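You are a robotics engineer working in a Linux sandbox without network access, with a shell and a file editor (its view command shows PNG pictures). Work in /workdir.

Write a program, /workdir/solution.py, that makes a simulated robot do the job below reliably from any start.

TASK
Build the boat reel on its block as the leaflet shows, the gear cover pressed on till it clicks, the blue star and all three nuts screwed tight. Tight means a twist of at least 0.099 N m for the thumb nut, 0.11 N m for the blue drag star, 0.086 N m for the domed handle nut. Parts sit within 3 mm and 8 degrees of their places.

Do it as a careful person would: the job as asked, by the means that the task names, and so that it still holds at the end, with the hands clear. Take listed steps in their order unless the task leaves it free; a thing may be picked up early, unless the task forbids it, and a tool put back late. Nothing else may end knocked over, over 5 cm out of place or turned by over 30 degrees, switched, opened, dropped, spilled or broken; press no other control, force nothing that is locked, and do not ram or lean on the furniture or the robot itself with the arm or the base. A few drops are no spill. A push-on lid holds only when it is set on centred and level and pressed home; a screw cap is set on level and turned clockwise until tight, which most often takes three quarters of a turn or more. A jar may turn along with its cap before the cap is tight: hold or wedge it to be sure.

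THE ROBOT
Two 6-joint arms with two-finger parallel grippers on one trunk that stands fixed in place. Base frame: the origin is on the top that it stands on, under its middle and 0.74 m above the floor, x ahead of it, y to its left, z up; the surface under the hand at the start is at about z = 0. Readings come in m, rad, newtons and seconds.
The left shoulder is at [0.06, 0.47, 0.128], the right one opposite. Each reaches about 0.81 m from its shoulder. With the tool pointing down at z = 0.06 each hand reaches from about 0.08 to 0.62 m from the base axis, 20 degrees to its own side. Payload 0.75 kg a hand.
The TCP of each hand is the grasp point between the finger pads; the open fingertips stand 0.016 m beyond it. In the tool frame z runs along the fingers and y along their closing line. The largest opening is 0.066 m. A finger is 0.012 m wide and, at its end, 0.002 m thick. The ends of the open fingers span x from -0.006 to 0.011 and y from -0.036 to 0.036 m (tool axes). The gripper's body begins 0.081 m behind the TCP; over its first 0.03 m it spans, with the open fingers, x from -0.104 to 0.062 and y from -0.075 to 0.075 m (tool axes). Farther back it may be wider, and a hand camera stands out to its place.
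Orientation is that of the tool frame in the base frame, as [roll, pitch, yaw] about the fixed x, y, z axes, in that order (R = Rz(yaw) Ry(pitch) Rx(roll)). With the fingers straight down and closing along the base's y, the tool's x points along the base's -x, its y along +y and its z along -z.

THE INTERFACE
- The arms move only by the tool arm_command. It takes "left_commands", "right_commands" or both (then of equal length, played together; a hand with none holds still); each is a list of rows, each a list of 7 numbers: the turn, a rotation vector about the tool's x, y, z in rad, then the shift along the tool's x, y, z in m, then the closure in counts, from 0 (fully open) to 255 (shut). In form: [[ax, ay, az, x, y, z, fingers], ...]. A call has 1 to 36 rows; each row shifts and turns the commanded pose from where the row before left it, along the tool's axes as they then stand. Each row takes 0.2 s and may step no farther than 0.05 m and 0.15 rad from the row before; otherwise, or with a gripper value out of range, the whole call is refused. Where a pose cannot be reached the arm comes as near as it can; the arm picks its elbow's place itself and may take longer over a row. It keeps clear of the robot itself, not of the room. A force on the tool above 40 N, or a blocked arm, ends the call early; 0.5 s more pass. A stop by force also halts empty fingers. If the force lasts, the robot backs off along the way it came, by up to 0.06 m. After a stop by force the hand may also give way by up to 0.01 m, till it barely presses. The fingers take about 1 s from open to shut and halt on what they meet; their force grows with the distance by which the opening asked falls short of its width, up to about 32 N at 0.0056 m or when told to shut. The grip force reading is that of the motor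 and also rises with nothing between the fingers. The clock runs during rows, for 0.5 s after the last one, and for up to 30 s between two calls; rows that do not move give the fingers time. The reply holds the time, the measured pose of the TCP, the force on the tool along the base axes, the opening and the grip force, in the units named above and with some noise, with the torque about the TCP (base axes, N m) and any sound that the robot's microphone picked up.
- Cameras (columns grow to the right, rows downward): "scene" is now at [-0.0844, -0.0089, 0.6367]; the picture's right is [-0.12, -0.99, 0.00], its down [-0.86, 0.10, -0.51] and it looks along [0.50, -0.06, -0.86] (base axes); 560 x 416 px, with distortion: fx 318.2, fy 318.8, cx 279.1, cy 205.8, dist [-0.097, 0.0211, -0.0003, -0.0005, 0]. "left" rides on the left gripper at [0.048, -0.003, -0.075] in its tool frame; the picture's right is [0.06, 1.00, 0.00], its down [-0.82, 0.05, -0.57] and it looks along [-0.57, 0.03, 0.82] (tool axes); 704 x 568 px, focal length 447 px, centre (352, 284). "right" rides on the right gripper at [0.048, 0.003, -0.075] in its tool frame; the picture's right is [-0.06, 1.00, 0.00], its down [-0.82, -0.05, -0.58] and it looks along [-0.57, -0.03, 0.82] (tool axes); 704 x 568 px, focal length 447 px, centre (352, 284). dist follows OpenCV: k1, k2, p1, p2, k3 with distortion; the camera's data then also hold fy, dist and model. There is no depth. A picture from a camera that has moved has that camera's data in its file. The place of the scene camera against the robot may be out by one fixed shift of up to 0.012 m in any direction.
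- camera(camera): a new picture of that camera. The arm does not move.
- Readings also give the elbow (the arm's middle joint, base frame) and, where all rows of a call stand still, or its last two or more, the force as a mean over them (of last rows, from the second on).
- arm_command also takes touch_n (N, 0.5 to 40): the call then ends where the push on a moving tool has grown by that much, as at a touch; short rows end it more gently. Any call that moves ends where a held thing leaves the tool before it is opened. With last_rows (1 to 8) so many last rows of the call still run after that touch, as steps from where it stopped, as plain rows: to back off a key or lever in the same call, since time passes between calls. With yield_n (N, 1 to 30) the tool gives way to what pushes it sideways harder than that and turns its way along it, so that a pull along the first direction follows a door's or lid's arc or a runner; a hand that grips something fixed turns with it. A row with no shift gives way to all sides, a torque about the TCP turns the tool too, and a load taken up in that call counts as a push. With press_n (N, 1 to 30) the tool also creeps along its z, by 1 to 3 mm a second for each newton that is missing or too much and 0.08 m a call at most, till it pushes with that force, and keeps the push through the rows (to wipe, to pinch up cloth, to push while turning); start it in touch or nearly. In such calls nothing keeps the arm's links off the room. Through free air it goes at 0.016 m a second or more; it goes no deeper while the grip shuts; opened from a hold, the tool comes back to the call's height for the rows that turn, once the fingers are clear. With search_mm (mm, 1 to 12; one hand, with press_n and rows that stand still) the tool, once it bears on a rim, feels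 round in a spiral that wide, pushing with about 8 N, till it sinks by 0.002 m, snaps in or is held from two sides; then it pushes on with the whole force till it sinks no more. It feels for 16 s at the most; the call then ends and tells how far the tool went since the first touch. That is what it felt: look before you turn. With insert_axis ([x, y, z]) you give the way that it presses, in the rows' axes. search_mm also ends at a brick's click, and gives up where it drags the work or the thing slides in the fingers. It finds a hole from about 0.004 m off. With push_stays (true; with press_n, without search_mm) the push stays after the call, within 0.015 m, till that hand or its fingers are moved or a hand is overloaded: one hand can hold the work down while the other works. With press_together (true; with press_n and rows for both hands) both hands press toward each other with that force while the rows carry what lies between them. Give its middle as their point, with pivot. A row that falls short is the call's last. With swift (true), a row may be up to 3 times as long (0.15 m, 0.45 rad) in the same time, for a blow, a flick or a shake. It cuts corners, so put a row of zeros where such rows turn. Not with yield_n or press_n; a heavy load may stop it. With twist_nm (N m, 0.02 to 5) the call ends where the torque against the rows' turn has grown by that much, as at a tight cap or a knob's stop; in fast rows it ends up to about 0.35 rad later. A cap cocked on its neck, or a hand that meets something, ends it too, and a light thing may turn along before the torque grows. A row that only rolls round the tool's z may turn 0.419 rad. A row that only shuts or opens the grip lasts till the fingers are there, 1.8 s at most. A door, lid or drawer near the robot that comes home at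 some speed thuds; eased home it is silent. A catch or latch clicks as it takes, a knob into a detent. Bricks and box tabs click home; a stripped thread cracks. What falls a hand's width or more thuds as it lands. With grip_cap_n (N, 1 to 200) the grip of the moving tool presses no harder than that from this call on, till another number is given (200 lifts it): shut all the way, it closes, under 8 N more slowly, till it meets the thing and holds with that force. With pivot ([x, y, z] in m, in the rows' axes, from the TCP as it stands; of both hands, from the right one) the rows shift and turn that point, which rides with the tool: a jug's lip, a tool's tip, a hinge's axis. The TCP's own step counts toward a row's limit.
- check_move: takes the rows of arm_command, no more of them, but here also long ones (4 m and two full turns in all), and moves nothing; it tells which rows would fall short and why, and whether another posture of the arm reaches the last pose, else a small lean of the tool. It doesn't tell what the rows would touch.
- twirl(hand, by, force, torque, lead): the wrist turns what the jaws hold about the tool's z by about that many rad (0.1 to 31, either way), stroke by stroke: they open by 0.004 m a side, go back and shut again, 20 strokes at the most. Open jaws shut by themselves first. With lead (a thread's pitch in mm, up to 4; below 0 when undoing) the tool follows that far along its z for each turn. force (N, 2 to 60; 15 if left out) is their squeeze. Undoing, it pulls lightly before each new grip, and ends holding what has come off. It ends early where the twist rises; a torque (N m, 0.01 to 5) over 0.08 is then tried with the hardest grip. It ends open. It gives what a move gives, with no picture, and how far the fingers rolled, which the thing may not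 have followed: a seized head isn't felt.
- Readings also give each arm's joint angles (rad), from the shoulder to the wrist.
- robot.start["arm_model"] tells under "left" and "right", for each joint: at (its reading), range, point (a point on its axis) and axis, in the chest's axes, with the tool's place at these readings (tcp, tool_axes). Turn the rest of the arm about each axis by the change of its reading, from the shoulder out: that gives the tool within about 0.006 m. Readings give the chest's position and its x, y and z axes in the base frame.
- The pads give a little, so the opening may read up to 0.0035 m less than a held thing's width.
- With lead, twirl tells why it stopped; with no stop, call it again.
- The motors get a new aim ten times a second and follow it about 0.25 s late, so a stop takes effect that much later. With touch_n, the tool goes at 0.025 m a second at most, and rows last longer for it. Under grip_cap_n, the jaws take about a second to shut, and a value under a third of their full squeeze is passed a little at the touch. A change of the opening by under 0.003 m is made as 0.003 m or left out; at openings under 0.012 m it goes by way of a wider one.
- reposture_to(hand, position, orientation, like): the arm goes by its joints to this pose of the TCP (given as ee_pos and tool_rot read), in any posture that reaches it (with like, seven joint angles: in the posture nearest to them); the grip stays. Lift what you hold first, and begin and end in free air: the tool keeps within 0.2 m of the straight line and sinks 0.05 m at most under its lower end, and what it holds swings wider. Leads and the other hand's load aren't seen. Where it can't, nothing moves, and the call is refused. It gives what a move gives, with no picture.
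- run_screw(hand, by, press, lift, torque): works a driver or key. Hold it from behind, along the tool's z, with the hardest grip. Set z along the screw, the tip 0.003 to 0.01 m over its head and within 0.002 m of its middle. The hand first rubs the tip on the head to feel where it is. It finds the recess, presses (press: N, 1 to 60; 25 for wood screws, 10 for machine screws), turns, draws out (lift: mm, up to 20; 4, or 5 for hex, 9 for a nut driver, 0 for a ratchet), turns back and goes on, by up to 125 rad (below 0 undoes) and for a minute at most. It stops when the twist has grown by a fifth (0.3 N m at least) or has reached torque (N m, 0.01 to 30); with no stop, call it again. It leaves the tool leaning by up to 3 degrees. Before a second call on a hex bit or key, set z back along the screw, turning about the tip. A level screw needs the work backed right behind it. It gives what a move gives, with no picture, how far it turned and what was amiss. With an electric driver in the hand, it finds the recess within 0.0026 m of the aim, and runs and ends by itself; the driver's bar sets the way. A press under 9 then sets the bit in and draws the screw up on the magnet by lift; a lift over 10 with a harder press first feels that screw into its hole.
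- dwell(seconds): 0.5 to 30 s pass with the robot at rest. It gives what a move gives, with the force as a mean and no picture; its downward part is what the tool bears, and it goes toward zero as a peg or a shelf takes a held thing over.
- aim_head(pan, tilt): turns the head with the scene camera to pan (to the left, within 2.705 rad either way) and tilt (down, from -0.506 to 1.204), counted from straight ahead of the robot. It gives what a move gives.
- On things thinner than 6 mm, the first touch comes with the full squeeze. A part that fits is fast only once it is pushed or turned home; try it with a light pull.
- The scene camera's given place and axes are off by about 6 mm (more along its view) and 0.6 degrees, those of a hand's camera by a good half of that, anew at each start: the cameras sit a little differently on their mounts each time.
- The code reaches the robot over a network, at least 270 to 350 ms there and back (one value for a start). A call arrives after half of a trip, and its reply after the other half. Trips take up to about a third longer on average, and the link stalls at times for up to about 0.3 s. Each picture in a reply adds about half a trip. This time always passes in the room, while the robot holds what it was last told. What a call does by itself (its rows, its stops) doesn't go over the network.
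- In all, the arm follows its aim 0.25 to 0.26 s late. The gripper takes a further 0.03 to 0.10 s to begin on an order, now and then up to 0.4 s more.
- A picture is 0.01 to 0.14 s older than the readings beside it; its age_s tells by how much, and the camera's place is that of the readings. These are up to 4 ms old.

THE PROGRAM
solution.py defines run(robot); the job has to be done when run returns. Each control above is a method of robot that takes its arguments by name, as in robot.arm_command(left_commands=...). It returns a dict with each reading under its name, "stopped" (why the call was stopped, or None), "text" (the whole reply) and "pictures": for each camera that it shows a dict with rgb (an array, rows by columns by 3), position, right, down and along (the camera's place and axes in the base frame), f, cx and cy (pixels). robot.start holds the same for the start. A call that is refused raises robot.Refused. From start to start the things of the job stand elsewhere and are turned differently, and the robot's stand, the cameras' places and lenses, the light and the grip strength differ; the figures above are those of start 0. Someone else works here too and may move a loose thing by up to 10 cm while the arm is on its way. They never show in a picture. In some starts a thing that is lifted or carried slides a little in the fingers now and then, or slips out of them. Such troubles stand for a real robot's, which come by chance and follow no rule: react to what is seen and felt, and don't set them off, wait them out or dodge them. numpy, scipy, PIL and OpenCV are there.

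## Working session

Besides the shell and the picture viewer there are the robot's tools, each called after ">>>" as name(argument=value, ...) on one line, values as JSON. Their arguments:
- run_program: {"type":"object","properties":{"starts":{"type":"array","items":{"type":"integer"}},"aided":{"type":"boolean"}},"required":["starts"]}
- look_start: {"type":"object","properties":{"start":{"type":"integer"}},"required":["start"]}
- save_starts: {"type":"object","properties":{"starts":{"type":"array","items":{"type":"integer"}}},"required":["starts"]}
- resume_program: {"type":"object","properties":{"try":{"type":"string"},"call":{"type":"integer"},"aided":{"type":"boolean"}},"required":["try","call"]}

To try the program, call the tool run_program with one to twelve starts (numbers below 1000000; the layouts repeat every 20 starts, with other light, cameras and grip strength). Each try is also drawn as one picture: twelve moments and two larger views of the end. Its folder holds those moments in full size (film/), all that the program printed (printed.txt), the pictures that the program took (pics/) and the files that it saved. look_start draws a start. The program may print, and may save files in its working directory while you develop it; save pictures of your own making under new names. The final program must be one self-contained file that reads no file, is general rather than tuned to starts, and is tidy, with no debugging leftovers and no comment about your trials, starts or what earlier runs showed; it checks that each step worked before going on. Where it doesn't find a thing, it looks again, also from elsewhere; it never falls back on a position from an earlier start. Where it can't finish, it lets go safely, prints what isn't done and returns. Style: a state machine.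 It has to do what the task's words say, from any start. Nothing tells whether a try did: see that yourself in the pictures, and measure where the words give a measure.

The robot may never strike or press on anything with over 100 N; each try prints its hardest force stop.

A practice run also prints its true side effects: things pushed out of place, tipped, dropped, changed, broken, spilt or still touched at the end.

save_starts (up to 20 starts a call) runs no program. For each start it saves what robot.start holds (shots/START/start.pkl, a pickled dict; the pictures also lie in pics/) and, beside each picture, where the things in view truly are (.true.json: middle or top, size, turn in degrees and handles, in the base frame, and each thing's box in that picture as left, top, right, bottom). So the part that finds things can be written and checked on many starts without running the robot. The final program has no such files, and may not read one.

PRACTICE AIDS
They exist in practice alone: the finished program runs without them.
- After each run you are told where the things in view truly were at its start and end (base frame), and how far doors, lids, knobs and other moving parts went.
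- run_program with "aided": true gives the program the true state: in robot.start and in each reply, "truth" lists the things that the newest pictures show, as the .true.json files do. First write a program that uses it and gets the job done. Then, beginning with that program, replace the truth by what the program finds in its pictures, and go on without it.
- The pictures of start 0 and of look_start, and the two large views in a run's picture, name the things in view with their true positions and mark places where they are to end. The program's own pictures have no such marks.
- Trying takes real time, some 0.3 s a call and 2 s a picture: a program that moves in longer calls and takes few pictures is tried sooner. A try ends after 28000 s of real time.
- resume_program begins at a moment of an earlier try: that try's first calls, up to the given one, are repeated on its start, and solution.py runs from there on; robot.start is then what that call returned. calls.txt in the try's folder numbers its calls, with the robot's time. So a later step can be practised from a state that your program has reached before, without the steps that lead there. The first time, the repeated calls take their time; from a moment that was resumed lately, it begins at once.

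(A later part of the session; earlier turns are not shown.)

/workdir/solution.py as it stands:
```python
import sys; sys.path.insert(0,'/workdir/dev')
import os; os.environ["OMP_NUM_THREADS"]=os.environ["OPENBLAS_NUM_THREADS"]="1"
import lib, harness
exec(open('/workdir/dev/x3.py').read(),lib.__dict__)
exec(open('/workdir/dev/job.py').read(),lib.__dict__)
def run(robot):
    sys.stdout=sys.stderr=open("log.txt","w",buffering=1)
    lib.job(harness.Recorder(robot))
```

```bash
cd /workdir && cat tools/build.py && python tools/build.py /workdir/ck/built_038.py && wc ck/built_038.py && sed -n 1,420p ck/built_038.py
```

```text
"""Joins src/*.py into one self-contained file."""
import glob,sys
doc=open('/workdir/src/doc.txt').read().strip()
parts=[open(f).read().strip('\n') for f in sorted(glob.glob('/workdir/src/*.py'))]
open(sys.argv[1] if len(sys.argv)>1 else '/workdir/solution.py','w').write('"""'+doc+'\n"""\n'+'\n\n\n'.join(parts)+'\n')
  2403  15125 123225 ck/built_038.py
"""Builds the boat reel on its block, part by part in the leaflet's order.

The arms' readings are too inexact for these small parts, so each picture is fitted with edge models of the
board, the reel and the loose parts, and one Kalman filter keeps the errors of the arms, the cameras' mounts
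and the places of the parts. The job itself is the state machine at the end of this file: it finds the parts,
takes one (setting it down to turn it or hand it over if need be), slides it on to its pin, presses or screws it
home, and sees that it sits before it goes on. Lengths are in m and angles in rad unless noted.
"""
import contextlib
import copy
import enum
import itertools
import math
import re

import cv2
import numpy as np
from numpy.lib.stride_tricks import sliding_window_view
from scipy.ndimage import maximum_filter1d
from scipy.optimize import linear_sum_assignment
from scipy.spatial.transform import Rotation

MM = 1e-3
DEG = math.pi / 180
UP = np.array([0.0, 0.0, 1.0])


# ---------------------------------------------------------------- geometry

def rot(vector):
    """Rotation matrix of a rotation vector."""
    return cv2.Rodrigues(np.asarray(vector, float))[0]


def rotvec(matrix):
    return Rotation.from_matrix(matrix).as_rotvec()


def rot_x(angle):
    c, s = math.cos(angle), math.sin(angle)
    return np.array([[1, 0, 0], [0, c, -s], [0, s, c]])


def rot_y(angle):
    c, s = math.cos(angle), math.sin(angle)
    return np.array([[c, 0, s], [0, 1, 0], [-s, 0, c]])


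def rot_z(angle):
    c, s = math.cos(angle), math.sin(angle)
    return np.array([[c, -s, 0], [s, c, 0], [0, 0, 1]])


def unit(vector):
    return vector / (np.linalg.norm(vector, axis=-1, keepdims=True) + 1e-12)


def wrap(angle, period=2 * math.pi):
    return (angle + period / 2) % period - period / 2


def turn_between(a, b):
    """The smallest rotation that takes direction a to direction b."""
    axis = np.cross(a, b)
    return rot(unit(axis) * math.atan2(np.linalg.norm(axis), np.dot(a, b)))


class Pose:
    """A rigid placement: position p and rotation matrix R."""

    def __init__(self, p=(0, 0, 0), R=None):
        self.p = np.array(p, float)
        self.R = np.eye(3) if R is None else np.array(R, float)

    def __mul__(self, other):
        return Pose(self.p + self.R @ other.p, self.R @ other.R)

    def __call__(self, points):
        return np.asarray(points, float) @ self.R.T + self.p

    def inv(self):
        return Pose(-self.R.T @ self.p, self.R.T)

    def nudged(self, step):
        """Shifted by step[:3] and turned about its own origin by step[3:], in the outer axes."""
        return Pose(self.p + step[:3], rot(step[3:]) @ self.R)

    def shifted(self, shift):
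        return Pose(self.p + shift, self.R)

    def minus(self, other):
        """The step with which other.nudged(step) is this pose."""
        return np.r_[self.p - other.p, rotvec(self.R @ other.R.T)]

    @property
    def yaw(self):
        return math.atan2(self.R[1, 0] - self.R[0, 1], self.R[0, 0] + self.R[1, 1])

    @property
    def tilt(self):
        return math.acos(np.clip(self.R[2, 2], -1, 1))


def twists_about(point, axes):
    """The twists (shift at the origin, turn) of shifts along the axes and turns about them at point."""
    return np.block([[axes, np.cross(point, axes.T).T], [np.zeros((3, 3)), axes]])


# ---------------------------------------------------------------- shapes of the things

ANY, BLUE, RED, BRASS, DARK, LIGHT = range(6)


def arc(cx, cy, radius, start=0.0, end=360.0, count=12):
    angles = np.radians(np.linspace(start, end, count))
    return np.c_[cx + radius * np.cos(angles), cy + radius * np.sin(angles)]


def box(x0, x1, y0, y1):
    return np.array([[x0, y0], [x1, y0], [x1, y1], [x0, y1]], float)


class Shape:
    """Upright solids that hide things, and the edges to look for. Built in mm, kept in m.

    Each edge point has a tangent, a direction out of its face and a cue: the colour that is
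    expected to fade in that direction.
    """

    def __init__(self):
        self.cylinders, self.prisms, self.flanks = [], [], []
        self.points, self.tangents, self.outward = (np.zeros((0, 3)) for _ in range(3))
        self.cues, self.weights = np.zeros(0, int), np.zeros(0)
        self.skin, self.walls = np.zeros((0, 3)), np.zeros(0, bool)

    def _cover(self, corners, z0, z1):
        """Add points all over the surface of an upright solid."""
        low = np.floor(corners.min(axis=0)) - 1
        inside = np.zeros(np.ceil(corners.max(axis=0) - low).astype(int)[::-1] + 2, np.uint8)
        cv2.fillConvexPoly(inside, np.round(corners - low).astype(np.int32), 1)
        face, wall = (np.argwhere(mask)[:, ::-1] + low for mask in (inside, inside - cv2.erode(inside, None)))
        layers = [(face, z0), (face, z1)] + [(wall, z) for z in np.arange(z0 + 1.5, z1, 1.5)]
        self.skin = np.vstack([self.skin] + [np.c_[flat, np.full(len(flat), z)] * MM for flat, z in layers])
        self.walls = np.r_[self.walls, np.zeros(2 * len(face), bool), np.ones(len(wall) * (len(layers) - 2), bool)]

    def _add(self, points, tangents, outward, cue, weight):
        self.points = np.vstack([self.points, points * MM])
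        self.tangents = np.vstack([self.tangents, tangents])
        self.outward = np.vstack([self.outward, outward])
        self.cues = np.r_[self.cues, np.full(len(points), cue)]
        self.weights = np.r_[self.weights, np.full(len(points), weight)]
        return self

    def ring(self, cx, cy, radius, z, cue=ANY, count=24, hole=False, weight=1.0):
        angles = (np.arange(count) + 0.5) * 2 * math.pi / count
        out = np.c_[np.cos(angles), np.sin(angles), np.zeros(count)]
        return self._add(out * radius + [cx, cy, z], np.cross(UP, out), -out if hole else out, cue, weight)

    def outline(self, corners, z, cue=ANY, count=48, weight=1.0):
        """The edge of a counter-clockwise polygon at height z."""
        sides = np.roll(corners, -1, 0) - corners
        lengths = np.linalg.norm(sides, axis=1)
        ends = np.cumsum(lengths)
        along = (np.arange(count) + 0.5) * ends[-1] / count
        k = np.searchsorted(ends, along)
        tangents = np.c_[unit(sides[k]), np.zeros(count)]
        flat = corners[k] + tangents[:, :2] * (along - ends[k] + lengths[k])[:, None]
        return self._add(np.c_[flat, np.full(count, z)], tangents, np.cross(tangents, UP), cue, weight)

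    def segment(self, start, end, outward, cue=ANY, count=8, weight=1.0):
        start, end = np.array(start, float), np.array(end, float)
        points = start + (np.arange(count) + 0.5)[:, None] / count * (end - start)
        return self._add(points, np.tile(unit(end - start), (count, 1)), np.tile(outward, (count, 1)), cue, weight)

    def cylinder(self, cx, cy, radius, z0, z1, cue=ANY, flank=0, weight=1.0):
        """A solid cylinder, with so many edge points on each side of its silhouette."""
        self.cylinders.append(np.array([cx, cy, radius, z0, z1]) * MM)
        self._cover(arc(cx, cy, radius - 0.3, count=33), z0, z1)
        for z in z0 + (np.arange(flank) + 0.5) * (z1 - z0) / max(flank, 1):
            self.flanks.append([cx * MM, cy * MM, z * MM, radius * MM, cue, weight])
        return self

    def prism(self, corners, z0, z1):
        """A solid on a convex, counter-clockwise polygon."""
        self._cover(corners, z0, z1)
        return self.screen(corners, z0, z1)

    def screen(self, corners, z0, z1):
        """Like a prism, but only to hide things."""
        sides = np.roll(corners, -1, 0) - corners
        keep = np.linalg.norm(sides, axis=1) > 1e-6
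        normals = np.cross(np.c_[unit(sides[keep]), np.zeros(keep.sum())], UP)
        offsets = np.sum(normals[:, :2] * corners[keep], axis=1)
        self.prisms.append((np.vstack([normals, UP, -UP]), np.r_[offsets, z1, -z0] * MM))
        return self

    def edges(self, eye):
        """Points, tangents, outward directions, cues and weights as seen from eye (own axes)."""
        parts = [(self.points, self.tangents, self.outward, self.cues, self.weights)]
        if self.flanks:
            f = np.array(self.flanks)
            toward = (eye - f[:, :3]) * [1, 1, 0]
            cos = np.clip(f[:, 3] / (np.linalg.norm(toward, axis=1) + 1e-9), 0, 1)[:, None]
            toward = unit(toward)
            for side in (1, -1):
                out = toward * cos + side * np.cross(UP, toward) * np.sqrt(1 - cos ** 2)
                parts.append((f[:, :3] + out * f[:, 3:4], np.tile(UP, (len(f), 1)), out,
                              f[:, 4].astype(int), f[:, 5] * (cos[:, 0] < 0.7)))
        return [np.concatenate(column) for column in zip(*parts)]

    def hides(self, eye, points, grow=0.0):
        """Which of the points lie behind the solids, seen from eye (all in own axes)."""
        hidden = np.zeros(len(points), bool)
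        rays = points - eye
        reach = 1 - (0.6 * MM + 3 * max(grow, 0)) / np.linalg.norm(rays, axis=1)
        grow -= 0.12 * MM
        rays = np.where(np.abs(rays) < 1e-9, 1e-9, rays)
        flat = rays[:, 0] ** 2 + rays[:, 1] ** 2
        for cx, cy, radius, z0, z1 in self.cylinders:
            ox, oy = eye[0] - cx, eye[1] - cy
            half = (ox * rays[:, 0] + oy * rays[:, 1]) / flat
            root = half ** 2 - (ox * ox + oy * oy - (radius + grow) ** 2) / flat
            width = np.sqrt(np.maximum(root, 0))
            a, b = (z0 - grow - eye[2]) / rays[:, 2], (z1 + grow - eye[2]) / rays[:, 2]
            enter = np.maximum(np.maximum(-half - width, np.minimum(a, b)), 0)
            leave = np.minimum(np.minimum(-half + width, np.maximum(a, b)), reach)
            hidden |= (root > 0) & (enter < leave)
        for normals, offsets in self.prisms:
            speed = rays @ normals.T
            speed = np.where(np.abs(speed) < 1e-12, 1e-12, speed)
            at = (offsets + grow - normals @ eye) / speed
            enter = np.where(speed < 0, at, 0).max(axis=1)
            hidden |= np.maximum(enter, 0) < np.minimum(np.where(speed > 0, at, 1).min(axis=1), reach)
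        return hidden


# ---------------------------------------------------------------- pictures and edge fitting

FINE_PIXELS = 0.8


def colour_cues(rgb):
    """How much of each cue's colour there is in the given pixels (last axis: r, g, b)."""
    r, g, b = rgb[..., 0], rgb[..., 1], rgb[..., 2]
    total = r + g + b + 24
    return np.stack([np.zeros_like(r), 1.5 * (b - r) / total, (r - g) / total, 1.5 * (np.minimum(r, g) - b) / total,
                     -0.25 * np.log(rgb.max(axis=-1) + 8), 0.25 * np.log(total)], axis=-1)


class View:
    """One picture, free of distortion, with the pose of its camera (x right, y down, z ahead)."""

    def __init__(self, picture):
        rgb = np.asarray(picture["rgb"], np.float32)
        self.f, self.centre = float(picture["f"]), np.array([picture["cx"], picture["cy"]], float) - 0.5
        if picture.get("dist") is not None:
            lens = np.array([[self.f, 0, self.centre[0]], [0, picture["fy"], self.centre[1]], [0, 0, 1]])
            plain = np.array([[self.f, 0, self.centre[0]], [0, self.f, self.centre[1]], [0, 0, 1]])
            rgb = cv2.undistort(rgb, lens, np.asarray(picture["dist"], float), None, plain)
        self.rgb = np.round(cv2.GaussianBlur(rgb, (0, 0), 0.6)).astype(np.uint8)
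        self.height, self.width = rgb.shape[:2]
        axes = np.c_[picture["right"], picture["down"], picture["along"]]
        self.pose = Pose(picture["position"], Rotation.from_matrix(axes).as_matrix())
        self.free = np.ones(rgb.shape[:2], bool)

    def project(self, points, pose=None):
        """Pixels and depths of points."""
        pose = pose or self.pose
        local = (points - pose.p) @ pose.R
        depth = local[..., 2]
        return local[..., :2] / np.maximum(depth, 1e-3)[..., None] * self.f + self.centre, depth

    def rays(self, pixels):
        flat = (np.asarray(pixels, float) - self.centre) / self.f
        return np.concatenate([flat, np.ones(flat.shape[:-1] + (1,))], axis=-1) @ self.pose.R.T

    def on_level(self, pixels, z):
        """The points at height z that the pixels show."""
        rays = self.rays(pixels)
        return self.pose.p + rays * ((z - self.pose.p[2]) / np.minimum(rays[..., 2], -1e-3))[..., None]

    def shows(self, pixels, depth, margin=3):
        """Which pixels lie in the picture and are not covered by the robot."""
        u, v = pixels[..., 0], pixels[..., 1]
        inside = (depth > 0.02) & (u >= margin) & (v >= margin) & (u < self.width - margin) & (v < self.height - margin)
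        return inside & self.free[np.clip(v, 0, self.height - 1).astype(int), np.clip(u, 0, self.width - 1).astype(int)]

    def sample(self, pixels):
        """Colours at a 2-d array of pixels."""
        u, v = pixels[..., 0].astype(np.float32), pixels[..., 1].astype(np.float32)
        return cv2.remap(self.rgb, u, v, cv2.INTER_LINEAR, borderMode=cv2.BORDER_REPLICATE).astype(np.float32)

    def slopes(self, pixels, ways):
        """The squared relative slope of the picture round each of the pixels, along the way given for it."""
        around = pixels[:, None] + np.array([[0, 0], [1, 0], [-1, 0], [0, 1], [0, -1]])
        ahead, behind = self.sample(around + ways[:, None]), self.sample(around - ways[:, None])
        return np.sum(((ahead - behind) / ((ahead + behind).mean(axis=2, keepdims=True) + 50)) ** 2, axis=2).mean(axis=1)


class Body:
    """A shape at a pose."""

    def __init__(self, shape, pose):
        self.shape, self.pose = shape, pose

    def hides(self, eye, points, grow=0.0):
        back = self.pose.inv()
        return self.shape.hides(back(eye), back(points), grow)


class Edges:
    """The visible edge points of a body in a view, and the picture's edges found near each of them."""

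    def __init__(self, view, body, others=(), reach=6.0, grow=0.0):
        points, tangents, outward, cues, weights = body.shape.edges(body.pose.inv()(view.pose.p))
        world = body.pose(points)
        pixels, depth = view.project(world)
        self.index = np.flatnonzero(view.shows(pixels, depth) & (weights > 0))
        for other in {id(b): b for b in (body, *others)}.values():
            if len(self.index):
                self.index = self.index[~other.hides(view.pose.p, world[self.index], 0 if other is body else grow)]
        k = self.index
        self.view, self.body, self.points, self.weights, self.cues = view, body, points[k], weights[k], cues[k]
        self.pixels = pixels[k]
        along = unit(view.project(body.pose(points[k] + 0.1 * MM * tangents[k]))[0] - self.pixels)
        self.normals = along[:, ::-1] * [1, -1]
        out = view.project(body.pose(points[k] + 0.1 * MM * outward[k]))[0] - self.pixels
        self.normals *= np.where(np.sum(self.normals * out, axis=1) < 0, -1, 1)[:, None]
        self.offsets, self.strengths = np.zeros((len(k), 4)), np.zeros((len(k), 4))
        if len(k) and reach:
            self._search(along, reach)

    def _search(self, along, reach):
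        steps = np.arange(-round(reach) - 3, round(reach) + 3.01, 0.5)
        line = self.pixels[:, None] + steps[:, None] * self.normals[:, None]
        profile = sum(self.view.sample(line + side * along[:, None]) for side in (-1.2, 0, 1.2)) / 3
        slope = np.linalg.norm(profile[:, 2:] - profile[:, :-2], axis=2)[:, 4:-4]
        before, after = profile[:, 2:-8], profile[:, 8:-2]
        contrast = slope / ((before + after).mean(axis=2) / 2 + 25)
        fade = np.take_along_axis(colour_cues(before) - colour_cues(after), self.cues[:, None, None], axis=2)[..., 0]
        strength = contrast ** 2 / (contrast ** 2 + 0.09 ** 2)
        strength *= np.where(self.cues[:, None] == ANY, 1, np.clip(fade / 0.05, 0, 1))
        left, middle, right = slope[:, :-2], slope[:, 1:-1], slope[:, 2:]
        fine = 0.25 * (left - right) / np.minimum(left - 2 * middle + right, -1e-6)
        strength = strength[:, 1:-1] * ((middle >= left) & (middle > right))
        strength *= np.sqrt(middle / (cv2.dilate(slope, np.ones((1, 13), np.uint8))[:, 1:-1] + 1e-6))
        best = np.argsort(-strength, axis=1)[:, :4]
        self.offsets = np.take_along_axis(steps[6:-6] + np.clip(fine, -0.5, 0.5), best, axis=1)
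        self.strengths = np.take_along_axis(strength, best, axis=1)

    def match(self, camera, pose, spread, points=None):
        """Misfit in pixels, its weight, the points and the misfit's gradient in space."""
        world = pose(self.points if points is None else points)
        pixels, depth = self.view.project(world, camera)
        misfit = np.sum((pixels - self.pixels) * self.normals, axis=1)[:, None] - self.offsets
        belief = self.strengths * np.exp(-0.5 * (misfit / spread) ** 2)
        total = belief.sum(axis=1)
        flat = (pixels - self.view.centre) / self.view.f
        gradient = np.c_[self.normals, -np.sum(self.normals * flat, axis=1)] * (self.view.f / depth)[:, None]
        return ((belief * misfit).sum(axis=1) / (total + 1e-9), self.weights * total / (total + 0.25),
                world, gradient @ camera.R.T)

    def normal_equations(self, camera, pose, spread):
        """Hessian and gradient of the misfit for a twist of the body, allowing for a model that is a little off."""
        misfit, weight, world, gradient = self.match(camera, pose, spread)
        rows = np.c_[gradient, np.cross(world, gradient), np.ones(len(world))]
        weight = weight / max(1.0, 0.5 * spread ** 2)
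        hessian, pull = rows.T @ (rows * weight[:, None]), rows.T @ (weight * misfit)
        slack = np.zeros((7, 7))
        slack[:6, :6] = twists_about(world.mean(axis=0), np.eye(3)) * ([0.08 * MM] * 3 + [0.03 * DEG] * 3)
        slack[6, 6] = 0.3
        damp = np.linalg.inv(np.eye(7) + hessian @ slack @ slack.T)
        return (damp @ hessian)[:6, :6], (damp @ pull)[:6]

    def lengths(self):
        """How much of the picture each point stands for: less where they crowd."""
        apart = np.sum((self.pixels[:, None] - self.pixels) ** 2, axis=2)
        return self.weights / np.exp(-apart / 12).sum(axis=1)

    def support(self, camera, pose):
        """The share of the visible edges that lie on an edge of the picture, and how much of them is visible."""
        if not len(self.points):
            return 0.0, 0.0
        lengths = self.lengths()
        return self.match(camera, pose, 1.0)[1] / self.weights @ lengths / lengths.sum() / 0.8, lengths.sum()


def boldness(view, points, outward, cues, weights, width):
    """For each of many placements (first axis): how well the colours change across the edges as expected."""
    (inner, depth), (outer, _) = view.project(points - width * outward), view.project(points + width * outward)
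    seen = view.shows(inner, depth) & view.shows(outer, depth)
    inner, outer = view.sample(inner), view.sample(outer)
    change = np.linalg.norm(inner - outer, axis=-1) / ((inner + outer).mean(axis=-1) / 2 + 25)
    fade = (colour_cues(inner) - colour_cues(outer))[..., np.arange(len(cues)), cues]
    score = np.where(cues == ANY, np.minimum(change / 0.5, 1), np.clip(fade / 0.12, -0.3, 1))
    return np.where(seen, score, 0.3) @ weights / weights.sum()


# ---------------------------------------------------------------- the board and the reel's parts

BOARD_TOP, BOARD_HALF = 14 * MM, np.array([150, 275]) * MM
LEAFLET_SLOPE = 1.95
SPINDLE = np.array([-60.0, 0.0, 0.0]) * MM

# The pegs and rails on the board that hold parts ready: middle, half sizes and top, in mm.
STANDS = ((0, 180, 24, 38, 21), (85, 85, 6, 6, 25), (85, 0, 6, 6, 25), (-100, -194, 6, 6, 28),
          (80, -119, 13, 4, 21), (80, -181, 13, 4, 21))


def rounded(x, y0, y1, r0, r1):
    """A box from -x to x and y0 to y1, with corners of radius r0 at y0 and r1 at y1."""
    return np.vstack([arc(x - r1, y1 - r1, r1, 0, 90, 7), arc(r1 - x, y1 - r1, r1, 90, 180, 7),
                      arc(r0 - x, y0 + r0, r0, 180, 270, 9), arc(x - r0, y0 + r0, r0, 270, 360, 9)])


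def board_shape():
    return Shape().screen(box(-150, 150, -275, 275), 0, 13.5).outline(box(-147, 147, -272, 272), 14, BLUE, 200)


def leaflet_shape():
```

```bash
cd /workdir && sed -n 420,900p ck/built_038.py
```

```text
def leaflet_shape():
    shape, slope = Shape().segment([0, -210, 1], [0, 210, 1], [-1, 0, 0], LIGHT, 60), np.array([1, 0, LEAFLET_SLOPE])
    for side in (1, -1):
        foot = np.array([0, side * 210, 1])
        shape.segment(foot, foot + 45 * slope, [0, side, 0], LIGHT, 20)
    return shape


def frame_shape():
    shape, block, base = Shape(), box(-51.8, 51.8, -77.1, 62.6), rounded(28.8, -34, 33.4, 16.1, 13.7)
    shape.prism(block, 14, 28.8).outline(block, 28.8, DARK, 120)
    shape.prism(base, 28.8, 41).outline(base, 41, RED, 64)
    shape.prism(box(-22, 22, 28.3, 31.8), 58, 72).prism(box(-31, 31, 37, 39), 56, 70)
    for side in (1, -1):
        clamp = box(*sorted([side * 28, side * 44]), -21, 21)
        shape.prism(clamp, 28.8, 38.7).outline(clamp, 38.7, LIGHT, 40)
        shape.ring(side * 37.2, 11, 3.3, 42.5, count=12).ring(side * 37.2, -11, 3.3, 42.5, count=12)
        for x, y, radius in ((21.9, 23.7, 4.56), (18.9, -26.2, 3.7)):
            shape.cylinder(side * x, y, radius, 41, 84.5, flank=8).ring(side * x, y, radius, 84.5, count=16)
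        shape.cylinder(side * 21.9, 23.7, 2.9, 84.5, 102.3, flank=5).ring(side * 21.9, 23.7, 2.5, 102.3, count=12)
    return shape.cylinder(0, 0, 2, 41, 106.6, flank=10).ring(0, 0, 2, 106.6, count=12).ring(0, 0, 4.56, 43.6, count=16)


def plate_shape():
    edge = rounded(28.7, -53.9, 33.1, 25.8, 13.9)
    shape = Shape().prism(edge, 0, 8).outline(edge, 8, RED, 80).ring(0, 0, 2.9, 8, RED, 12, hole=True)
    for side in (1, -1):
        shape.ring(side * 21.9, 23.7, 3.6, 8, RED, 12, hole=True)
    shape.cylinder(0, -24.5, 3.95, 8, 53.5, flank=10).ring(0, -24.5, 3.95, 53.5, count=12)
    return shape.cylinder(0, -24.5, 2.5, 53.5, 64, flank=3).ring(0, -24.5, 2.5, 63.5, count=12)


def spool_shape():
    shape = Shape().cylinder(0, 0, 24.7, 0, 2.5).cylinder(0, 0, 23.1, 2.5, 37, BRASS, 8).cylinder(0, 0, 24.7, 37, 39.5)
    shape.ring(0, 0, 24.8, 39.4, count=48).ring(0, 0, 2.9, 39.4, count=16, hole=True)
    return shape.ring(0, 0, 23.2, 3.2, BRASS, 40).ring(0, 0, 24.8, 0.8, count=40)


def thumb_nut_shape():
    shape = Shape().cylinder(0, 0, 7.8, 4, 15, flank=5).cylinder(0, 0, 5.7, 0, 4, flank=2)
    shape.ring(0, 0, 7.8, 15, count=32).ring(0, 0, 3, 15, count=20, hole=True)
    return shape.ring(0, 0, 7.8, 4, count=24).ring(0, 0, 3, 0, count=20, hole=True).ring(0, 0, 5.7, 0, count=20)


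def pinion_shape():
    shape = Shape().cylinder(0, 0, 6.3, 0, 13, flank=4).ring(0, 0, 6.2, 13, count=24, weight=0.5)
    return shape.ring(0, 0, 2.8, 13.1, count=20, hole=True).ring(0, 0, 2.8, 0, count=20, hole=True).ring(0, 0, 6.2, 0, weight=0.3)


def gear_shape():
    shape = Shape().cylinder(0, 0, 17.6, 0, 9).ring(0, 0, 17.8, 9, BRASS, 48, weight=0.3).ring(0, 0, 17.8, 0, BRASS, 48, weight=0.3)
    return shape.ring(0, 0, 4.25, 9, count=24, hole=True)


def black_disc_shape():
    shape = Shape().cylinder(0, 0, 15.1, 0.5, 3.5).ring(0, 0, 4.25, 3.5, count=20, hole=True, weight=0.3)
    return shape.ring(0, 0, 15.1, 3.5, DARK, 40).ring(0, 0, 15.1, 0.5, DARK, 40)


def steel_disc_shape():
    return Shape().cylinder(0, 0, 14.8, 0, 4).ring(0, 0, 14.8, 4, count=40).ring(0, 0, 4.25, 4, count=20, hole=True)


def egg(big, small, apart):
    angle = math.degrees(math.asin((big - small) / apart))
    return np.vstack([arc(0, apart, small, angle, 180 - angle, 13), arc(0, 0, big, 180 - angle, 360 + angle, 29)])


def cover_shape():
    edge = egg(23.5, 12.35, 24.7)
    shape = Shape().prism(edge, 0, 21.6).outline(edge, 21.6, count=64).outline(edge, 0.2, count=48)
    return shape.ring(0, 0, 10.4, 22.3, BRASS, 24).ring(0, 0, 7.76, 22.3, BRASS, 20, hole=True)


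def sleeve_shape():
    shape = Shape().cylinder(0, 0, 6.8, 0, 16, BRASS, 5)
    for z in (0.1, 15.9):
        shape.ring(0, 0, 6.8, z, count=28).ring(0, 0, 4.25, z, count=20, hole=True)
    return shape


def star_shape():
    shape = Shape().ring(0, 0, 4.24, 8.9, BLUE, 16, hole=True)
    for k in range(5):
        turn = rot_z((72 * k - 90) * DEG)
        lobe = np.array([[11.1, -5.86, 0], [24.5, -4.5, 0], [26, -2.2, 0], [26, 2.2, 0], [24.5, 4.5, 0], [11.1, 5.86, 0]]) @ turn.T
        shape.prism(np.vstack([[0, 0], lobe[:, :2]]), 0, 8.9)
        for z, cue in ((0.2, BLUE), (8.9, ANY)):
            for first, outward, count in ((0, -turn[:, 1], 5), (2, turn[:, 0], 3), (4, turn[:, 1], 5)):
                shape.segment(lobe[first] + z * UP, lobe[first + 1] + z * UP, outward, cue, count)
    return shape


def crank_shape():
    bar = np.array([[8.86, 0], [6.27, 42], [-6.27, 42], [-8.86, 0], [-6.27, -42], [6.27, -42]])
    shape = Shape().prism(bar, 0, 4).ring(0, 0, 2.75, 4, count=16, hole=True)
    for end in (1, -1):
        shape.cylinder(0, end * 41, 8.1, 14, 24, DARK, 3).cylinder(0, end * 41, 5, 4, 14).ring(0, end * 41, 7, 26.5, DARK, 16)
        for side in (1, -1):
            shape.segment([side * 8.86, 0, 4], [side * 6.8, end * 33.6, 4], [side, 0, 0], count=12)
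    return shape


def domed_nut_shape():
    shape = Shape().cylinder(0, 0, 7.8, 0, 9.8, BRASS, 4).cylinder(0, 0, 5, 9.8, 12.8)
    return shape.ring(0, 0, 7.8, 9.8, BRASS, 32).ring(0, 0, 7.8, 0.2, count=24)


# ---------------------------------------------------------------- what is known, and how well

def spread(shift, turn, height=None, spin=None):
    """The six sigmas of a pose, from mm and degrees."""
    return np.array([shift * MM, shift * MM, (shift if height is None else height) * MM,
                     turn * DEG, turn * DEG, (turn if spin is None else spin) * DEG])


class Unknown:
    """A vector or a pose whose error has a slot in the joint covariance."""

    def __init__(self, belief, value, sigma):
        self.value = value
        size = len(belief.cov)
        self.slot = slice(size, size + len(sigma))
        belief.cov = np.pad(belief.cov, (0, len(sigma)))
        belief.unknowns.append(self)
        belief.forget(self, sigma)

    def nudge(self, step):
        self.value = self.value.nudged(step) if isinstance(self.value, Pose) else self.value + step


class Belief:
    """A Kalman filter over the arms' errors, the cameras' mounts and the places of the parts."""

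    def __init__(self):
        self.cov, self.unknowns = np.zeros((0, 0)), []

    def forget(self, unknown, sigma):
        self.cov[unknown.slot, :] = self.cov[:, unknown.slot] = 0
        self.loosen(unknown, sigma)

    def loosen(self, unknown, sigma):
        self.cov[unknown.slot, unknown.slot] += np.diag(np.square(sigma))

    def redefine(self, unknown, rows):
        """From now on the unknown's error is rows @ (all errors so far)."""
        self.cov[unknown.slot, :] = rows @ self.cov
        self.cov[:, unknown.slot] = self.cov @ rows.T

    def nudge(self, step):
        for unknown in self.unknowns:
            unknown.nudge(step[unknown.slot])

    def observe(self, rows, misfit, sigma):
        """Take in that rows @ errors = misfit, give or take sigma."""
        gain = np.linalg.solve(rows @ self.cov @ rows.T + np.diag(np.square(sigma)), rows @ self.cov).T
        self.nudge(gain @ misfit)
        self.cov -= gain @ rows @ self.cov

    def snapshot(self):
        return self.cov.copy(), [unknown.value for unknown in self.unknowns]

    def restore(self, snapshot):
        self.cov = snapshot[0].copy()
        for unknown, value in zip(self.unknowns, snapshot[1]):
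            unknown.value = value

    def absorb(self, view, camera, bodies, others=(), widest=8.0, first=0.0):
        """Fit the bodies' edges to a picture, from a first step on. Gives the share and number of edge points found of each."""
        size = len(self.cov)
        total, cov = np.zeros(size) + first, self.cov
        self.nudge(total)
        motions = [body.twists() - camera.twists() for body in bodies]
        spreads = [self._pixel_spread(view, camera, body, motion) for body, motion in zip(bodies, motions)]
        spreads = np.minimum(spreads, widest)
        while True:
            view.pose = camera.pose
            found = [Edges(view, body, (*bodies, *others), 2 + 2.5 * spread) for body, spread in zip(bodies, spreads)]
            for _ in range(3):
                info, pull, eye = np.zeros((size, size)), np.zeros(size), camera.pose
                for edges, motion, spread in zip(found, motions, spreads):
                    if len(edges.points) > 3:
                        hessian, gradient = edges.normal_equations(eye, edges.body.pose, spread)
                        info += motion.T @ hessian @ motion
                        pull -= motion.T @ gradient
                cov = np.linalg.solve(np.eye(size) + self.cov @ info, self.cov)
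                step = cov @ (pull + info @ total) - total
                self.nudge(step)
                total += step
            if spreads.max() <= FINE_PIXELS:
                break
            spreads = np.maximum(spreads * 0.6, FINE_PIXELS)
        self.cov, view.pose = (cov + cov.T) / 2, camera.pose
        return [edges.support(view.pose, edges.body.pose) for edges in found]

    def _pixel_spread(self, view, camera, body, motion):
        """How far the body may lie from where it is expected in the picture."""
        point = body.pose(body.shape.points.mean(axis=0))
        shift = np.linalg.inv(twists_about(point, np.eye(3))) @ motion
        cov = shift @ self.cov @ shift.T
        ray = point - camera.pose.p
        lateral = np.trace(cov[:3, :3]) - unit(ray) @ cov[:3, :3] @ unit(ray)
        turn = np.trace(cov[3:, 3:]) * body.shape.points.var(axis=0).sum() / 3
        return max(1.3, math.sqrt(max(lateral + turn, 0)) * view.f / np.linalg.norm(ray))

    def lock_on(self, view, camera, bodies, others=()):
        """Search widely for where the bodies, which stand together, appear in the picture, and fit them there."""
        rng, motion = np.random.default_rng(0), bodies[0].twists() - camera.twists()
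        probes = []
        for body in bodies:
            points, _, outward, cues, weights = body.shape.edges(body.pose.inv()(camera.pose.p))
            probes.append((body.pose(points[cues != ANY]), outward[cues != ANY] @ body.pose.R.T,
                           cues[cues != ANY], weights[cues != ANY]))
        points, outward, cues, weights = (np.concatenate(column) for column in zip(*probes))
        view.pose, prior = camera.pose, motion @ self.cov @ motion.T + 1e-12 * np.eye(6)
        pixel = np.linalg.norm(points.mean(axis=0) - view.pose.p) / view.f
        mean, cov = np.zeros(6), 1.5 * prior
        for width, count in ((15, 1500), (12, 500), (9, 400), (7, 300), (5.5, 300), (4, 300), (3, 300)):
            twists = rng.multivariate_normal(mean, cov, count)
            turns = Rotation.from_rotvec(twists[:, 3:]).as_matrix().transpose(0, 2, 1)
            scores = boldness(view, points @ turns + twists[:, None, :3], outward @ turns, cues, weights, width * pixel)
            scores -= 0.002 * np.sum(twists @ np.linalg.inv(prior) * twists, axis=1)
            best = twists[np.argsort(-scores)[:25]]
            mean, cov = best.mean(axis=0), 1.3 * np.cov(best.T) + 0.1 * cov
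        first = self.cov @ motion.T @ np.linalg.solve(prior, mean)
        return self.absorb(view, camera, bodies, others, widest=5, first=first)


# ---------------------------------------------------------------- the arms

SHOULDER = np.array([0.06, -0.47, 0.128])
UPPER_ARM, FOREARM, HAND = np.array([0.05955, 0.0, 0.3]), 0.3, 0.1997
JOINTS_LOW = np.array([-1.2, -1.7, 0.45, -1.7, 0.25, -3.0])
JOINTS_HIGH = np.array([1.322, 1.19, 2.9, 1.7, 2.16, 3.0])
DOWN = np.diag([-1.0, 1.0, -1.0])
OPEN = 0.066
TIP = 0.016


def level(yaw):
    """The tool pointing down, turned about the vertical."""
    return rot_z(yaw) @ DOWN


def forward(mirror, q):
    """The tool's pose in the base frame, and the joints' twists. mirror is 1 on the right, -1 on the left."""
    p, R, twists = SHOULDER * [1, mirror, 1], np.eye(3), []
    links = (None, UPPER_ARM, FOREARM * UP, None, None, HAND * UP)
    for angle, link, rolls in zip(q, links, (True, False, False, True, False, True)):
        axis = mirror * R[:, 2] if rolls else R[:, 1]
        twists.append(np.r_[np.cross(p, axis), axis])
        R = R @ (rot_z(mirror * angle) if rolls else rot_y(angle))
        p = p if link is None else p + R @ link
    return Pose(p, R), np.array(twists).T


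def inverse(mirror, p, R):
    """The joint angles for any number of tool poses. Beyond the reach, the elbow comes out straight."""
    wrist = p - R[..., 2] * HAND - SHOULDER * [1, mirror, 1]
    upper, kink = np.linalg.norm(UPPER_ARM), math.atan2(UPPER_ARM[0], UPPER_ARM[2])
    waist = np.arctan2(wrist[..., 1], wrist[..., 0])
    bend = np.arccos(np.clip((np.sum(wrist ** 2, axis=-1) - upper ** 2 - FOREARM ** 2) / (2 * upper * FOREARM), -1, 1))
    pitch = (np.arctan2(np.hypot(wrist[..., 0], wrist[..., 1]), wrist[..., 2])
             - np.arctan2(FOREARM * np.sin(bend), upper + FOREARM * np.cos(bend)))
    c, s, cp, sp = np.cos(waist), np.sin(waist), np.cos(pitch + bend), np.sin(pitch + bend)
    rest = np.stack([np.stack([c * cp, s * cp, -sp], -1), np.stack([-s, c, 0 * c], -1),
                     np.stack([c * sp, s * sp, cp], -1)], -2) @ R
    return np.stack([mirror * waist, pitch - kink, bend + kink, mirror * np.arctan2(rest[..., 1, 2], rest[..., 0, 2]),
                     np.arccos(np.clip(rest[..., 2, 2], -1, 1)),
                     mirror * np.arctan2(rest[..., 2, 1], -rest[..., 2, 0])], -1)


def finger_shape(gap):
    """The edges of both fingers that the hand's camera sees, in the tool frame."""
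    shape = Shape()
    for side in (1, -1):
        near, far = np.array([7.5, side * gap * 500, 16]), np.array([-2.55, side * gap * 500, 16])
        outer = near + [0, side * 1.56, 0]
        back, inward = np.array([0.199, side * 0.447, -1]), np.array([-0.358, side * 0.1, -1])
        shape.segment(near - [1, 0, 0], far + [1, 0, 0], [0, -side, 0], DARK, 8)
        shape.segment(near + [0, side * 0.4, 0], outer - [0, side * 0.4, 0], [1, 0, 0.3], DARK, 2)
        shape.segment(outer + back, outer + 28 * back, [1, side, 0], DARK, 16)
        shape.segment(far + inward, far + 45 * inward, [-1, -side, 0], DARK, 20)
    return shape


class Placed(Body):
    """A camera or a thing whose pose is estimated, on the table or riding on an arm's tool."""

    def __init__(self, belief, shape, pose, sigma, carrier=None):
        self.belief, self.shape, self.carrier = belief, shape, carrier
        self.place = Unknown(belief, pose, sigma)

    @property
    def pose(self):
        return self.carrier.pose * self.place.value if self.carrier else self.place.value

    def twists(self):
        """How it moves with each of the estimated errors."""
        rows = self.carrier.twists() if self.carrier else np.zeros((6, len(self.belief.cov)))
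        rows[:, self.place.slot] = twists_about(self.pose.p, self.carrier.pose.R if self.carrier else np.eye(3))
        return rows

    def hand_to(self, carrier):
        """Let it ride on another carrier (None: the table), where it is now."""
        pose, motion = self.pose, self.twists()
        self.carrier, self.place.value = carrier, carrier.pose.inv() * pose if carrier else pose
        frame = twists_about(pose.p, carrier.pose.R if carrier else np.eye(3))
        self.belief.redefine(self.place, np.linalg.solve(frame, motion - carrier.twists() if carrier else motion))


class Arm:
    """One arm: where its tool truly is on the board, and how to move it in spite of friction."""

    WOBBLE = np.array([0.4 * MM] * 3 + [0.1 * DEG] * 3)

    def __init__(self, robot, side, belief):
        self.robot, self.side, self.belief = robot, side, belief
        self.mirror = 1 if side == "right" else -1
        self.base = Unknown(belief, Pose(), [10 * MM, 10 * MM, 1.5 * MM, 0.2 * DEG, 0.2 * DEG, 1 * DEG])
        self.offsets = Unknown(belief, np.zeros(6), np.array([2, 1.5, 2, 6, 3, 5]) * DEG)
        self.backlash = Unknown(belief, np.zeros(6), np.array([0.1, 0.05, 0.05, 0.15, 0.1, 0.15]) * DEG)
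        self.sag = Unknown(belief, np.zeros(2), [1 * DEG] * 2)
        self.wobble = Unknown(belief, np.zeros(6), self.WOBBLE)
        self.play, self.bias, self.friction = np.zeros(6), np.zeros(6), np.full(6, 0.003)
        self.aim, self.stopped, self.reply = self._read_pose(robot.start), None, robot.start
        self.q, self.gap, self.closure, self.clicked = inverse(self.mirror, self.aim.p, self.aim.R), OPEN, 0, False
        self.given_mount = self.aim.inv() * View(robot.start["pictures"][side]).pose
        self.camera = Placed(belief, None, self.given_mount, [3.5 * MM, 2 * MM, 4.5 * MM] + [0.4 * DEG] * 3, self)
        self.fingers = Placed(belief, finger_shape(OPEN), Pose(), [0.1 * MM] * 3 + [0.05 * DEG] * 3, self)
        self._update()
        tool_shift = np.linalg.inv(twists_about(self.pose.p, np.eye(3)))[:3] @ self.twists()
        tool_shift[:, self.base.slot] = 0
        belief.observe(tool_shift, np.zeros(3), [8 * MM] * 3)

    def _read_pose(self, reply):
        return Pose(reply[self.side + "_ee_pos"], Rotation.from_euler("xyz", reply[self.side + "_tool_rot"]).as_matrix())

    @staticmethod
    def _levers(q):
        """How hard gravity bends the shoulder and the elbow, from the middle of the work area on."""
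        fore = np.sin(q[..., 1] + q[..., 2])
        return np.stack([0.55 * (np.sin(q[..., 1] + 0.2) - 0.5) + 0.45 * (fore - 1), fore - 1], -1)

    def _errors(self, q):
        errors = self.offsets.value + self.backlash.value * self.play + 0 * q
        errors[..., 1:3] += self.sag.value * self._levers(q)
        return errors

    def _update(self):
        """Work out the true pose anew if the readings or the estimates have changed."""
        key = np.r_[self.q + self._errors(self.q), self.base.value.p, self.wobble.value].tobytes()
        if key != getattr(self, "_key", None):
            tool, self._joint_twists = forward(self.mirror, self.q + self._errors(self.q))
            self._key, self._pose = key, (self.base.value * tool).nudged(self.wobble.value)

    @property
    def pose(self):
        self._update()
        return self._pose

    @property
    def shoulder(self):
        return self.base.value(SHOULDER * [1, self.mirror, 1])

    def pose_at(self, q):
        """Where the tool truly would be at these joint readings."""
        return (self.base.value * forward(self.mirror, q + self._errors(q))[0]).nudged(self.wobble.value)

    def twists(self):
        self._update()
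        base, rows = self.base.value, np.zeros((6, len(self.belief.cov)))
        joints = twists_about(base.p, base.R) @ self._joint_twists
        rows[:, self.base.slot] = twists_about(base.p, np.eye(3))
        rows[:, self.offsets.slot] = joints
        rows[:, self.backlash.slot] = joints * self.play
        rows[:, self.sag.slot] = joints[:, 1:3] * self._levers(self.q)
        rows[:, self.wobble.slot] = twists_about(self._pose.p, np.eye(3))
        return rows

    def joints_for(self, p, R):
        """The joint readings at which the tool truly has these poses."""
        back, wobble = self.base.value.inv(), self.wobble.value
        q = inverse(self.mirror, back(p - wobble[:3]), back.R @ rot(-wobble[3:]) @ R)
        q = q - self._errors(q - self.offsets.value)
        q[..., 5] = wrap(q[..., 5])
        return q

    def room(self, p, R):
        """How far the joints stay from their limits at these poses (rad; below 0: out of reach)."""
        q = self.joints_for(p, R)
        straight = q[..., 2] + self.offsets.value[2] - 0.3
        radius = np.linalg.norm(UPPER_ARM) * np.sin(q[..., 1] + 0.196) + FOREARM * np.sin(q[..., 1] + q[..., 2])
        limits = np.minimum(q - JOINTS_LOW, JOINTS_HIGH - q).min(axis=-1)
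        return np.minimum(np.minimum(limits, straight), 3 * (radius - 0.18))

    def _moved_to(self, q, via=()):
        """Take in new joint readings, reached by way of the given ones."""
        way = np.diff([self.q, *via, q], axis=0)
        for step in way:
            self.play = np.clip(self.play + step / 0.002, -1, 1)
        keep = math.exp(-np.sum(np.abs(way) * [1, 1, 1, 0.5, 0.5, 0.15]) / 0.6)
        rows = np.zeros((6, len(self.belief.cov)))
        rows[:, self.wobble.slot] = keep * np.eye(6)
        self.belief.redefine(self.wobble, rows)
        self.belief.loosen(self.wobble, self.WOBBLE * math.sqrt(1 - keep ** 2))
        self.q, self.wobble.value = q, keep * self.wobble.value

    def take_in(self, reply, via=()):
        read = self._read_pose(reply)
        self._moved_to(inverse(self.mirror, read.p, read.R), via)
        self.gap, self.reply = reply[self.side + "_finger_gap"], reply
        self.clicked |= bool(re.search("heard:.*(snap|click)", reply["text"]))

    def picture(self):
        return self.mask_fingers(View(self.robot.camera(camera=self.side)["pictures"][self.side]))

    def mask_fingers(self, view):
        covered, y = np.zeros((view.height, view.width), np.uint8), self.gap * 500
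        finger = np.array([[7.5, y, 16], [7.5, y + 1.6, 16], [16.5, y + 21.7, -29], [16.5, y + 120, -29],
                           [-25, y + 120, -50], [-26.1, y + 6.6, -50], [-2.5, y, 16]]) * MM
        for side in (1, -1):
            corners = view.project(finger * [1, side, 1], self.camera.place.value)[0]
            cv2.fillPoly(covered, [np.round(corners).astype(np.int32)], 1)
        view.free, view.pose = cv2.dilate(covered, np.ones((9, 9), np.uint8)) == 0, self.camera.pose
        return view

    def _rows(self, aims):
        """Rows that lead through the aims. The robot keeps four decimals, and so does the aim that is noted."""
        rows = []
        for aim in aims:
            whole = aim.minus(self.aim)
            for left in range(math.ceil(max(np.linalg.norm(whole[3:]) / 0.149, np.linalg.norm(whole[:3]) / 0.048, 1e-6)), 0, -1):
                step = self.aim.inv() * aim
                turn, shift = np.round(rotvec(step.R) / left, 4), np.round(step.p / left, 4)
                rows.append([*turn.tolist(), *shift.tolist(), self.closure])
                self.aim = self.aim * Pose(shift, rot(turn))
        return rows

    @property
    def still(self):
        return [0, 0, 0, 0, 0, 0, self.closure]

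    def send(self, rows, via=(), **options):
        """Play the rows. After a stop, or where the robot has steered by itself, the aim is not the one sent."""
        for first in range(0, len(rows), 36):
            reply = self.robot.arm_command(**{self.side + "_commands": rows[first:first + 36]}, **options)
            self.stopped = reply["stopped"] or ("out of reach" if "out of reach" in reply["text"] else None)
            if self.stopped:
                break
        self.take_in(reply, via)
        if self.stopped or "press_n" in options:
            self.renew_aim()

    def drive(self, path, free=True, rest=1, **options):
        """Lead the joints through the path. Each aim runs ahead by the joint's friction.

        In free air, what is left over at the end goes into the estimates of friction and sag.
        """
        at, lead, aims = self.q.copy(), np.zeros(6), []
        for q in path:
            moves = np.abs(q - at) > [0.0006, 0.0005, 0.0006, 0.0008, 0.0008, 0.003]
            lead, at = np.where(moves, np.sign(q - at), lead), np.where(moves, q, at)
            aims.append(forward(self.mirror, at + self.bias + lead * self.friction)[0])
        self.send(self._rows(aims) + [self.still] * rest, path[:-1], **options)
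        if free and not self.stopped:
            left = np.clip(at - self.q, -0.02, 0.02)
            self.bias = np.clip(self.bias + (0.6 if len(path) > 8 else 0.35) * left, -0.035, 0.035)
            self.friction = np.clip(self.friction + 0.15 * left * lead, 0.0005, 0.025)

    def renew_aim(self):
        """Aim at where the tool is, so that it stops pushing and its aim is known again."""
        aim = forward(self.mirror, np.clip(self.q + self.bias, JOINTS_LOW, JOINTS_HIGH))[0]
        position, angles = np.round(aim.p, 4), np.round(Rotation.from_matrix(aim.R).as_euler("xyz"), 3)
        self.aim = Pose(position, Rotation.from_euler("xyz", angles).as_matrix())
        with contextlib.suppress(self.robot.Refused):
            self.take_in(self.robot.reposture_to(hand=self.side, position=position.tolist(), orientation=angles.tolist(),
                                                 like=self.reply[self.side + "_joint angles"]))

    def learn_friction(self):
        """Rock all joints slowly to and fro, and see how far each trails its aim."""
```

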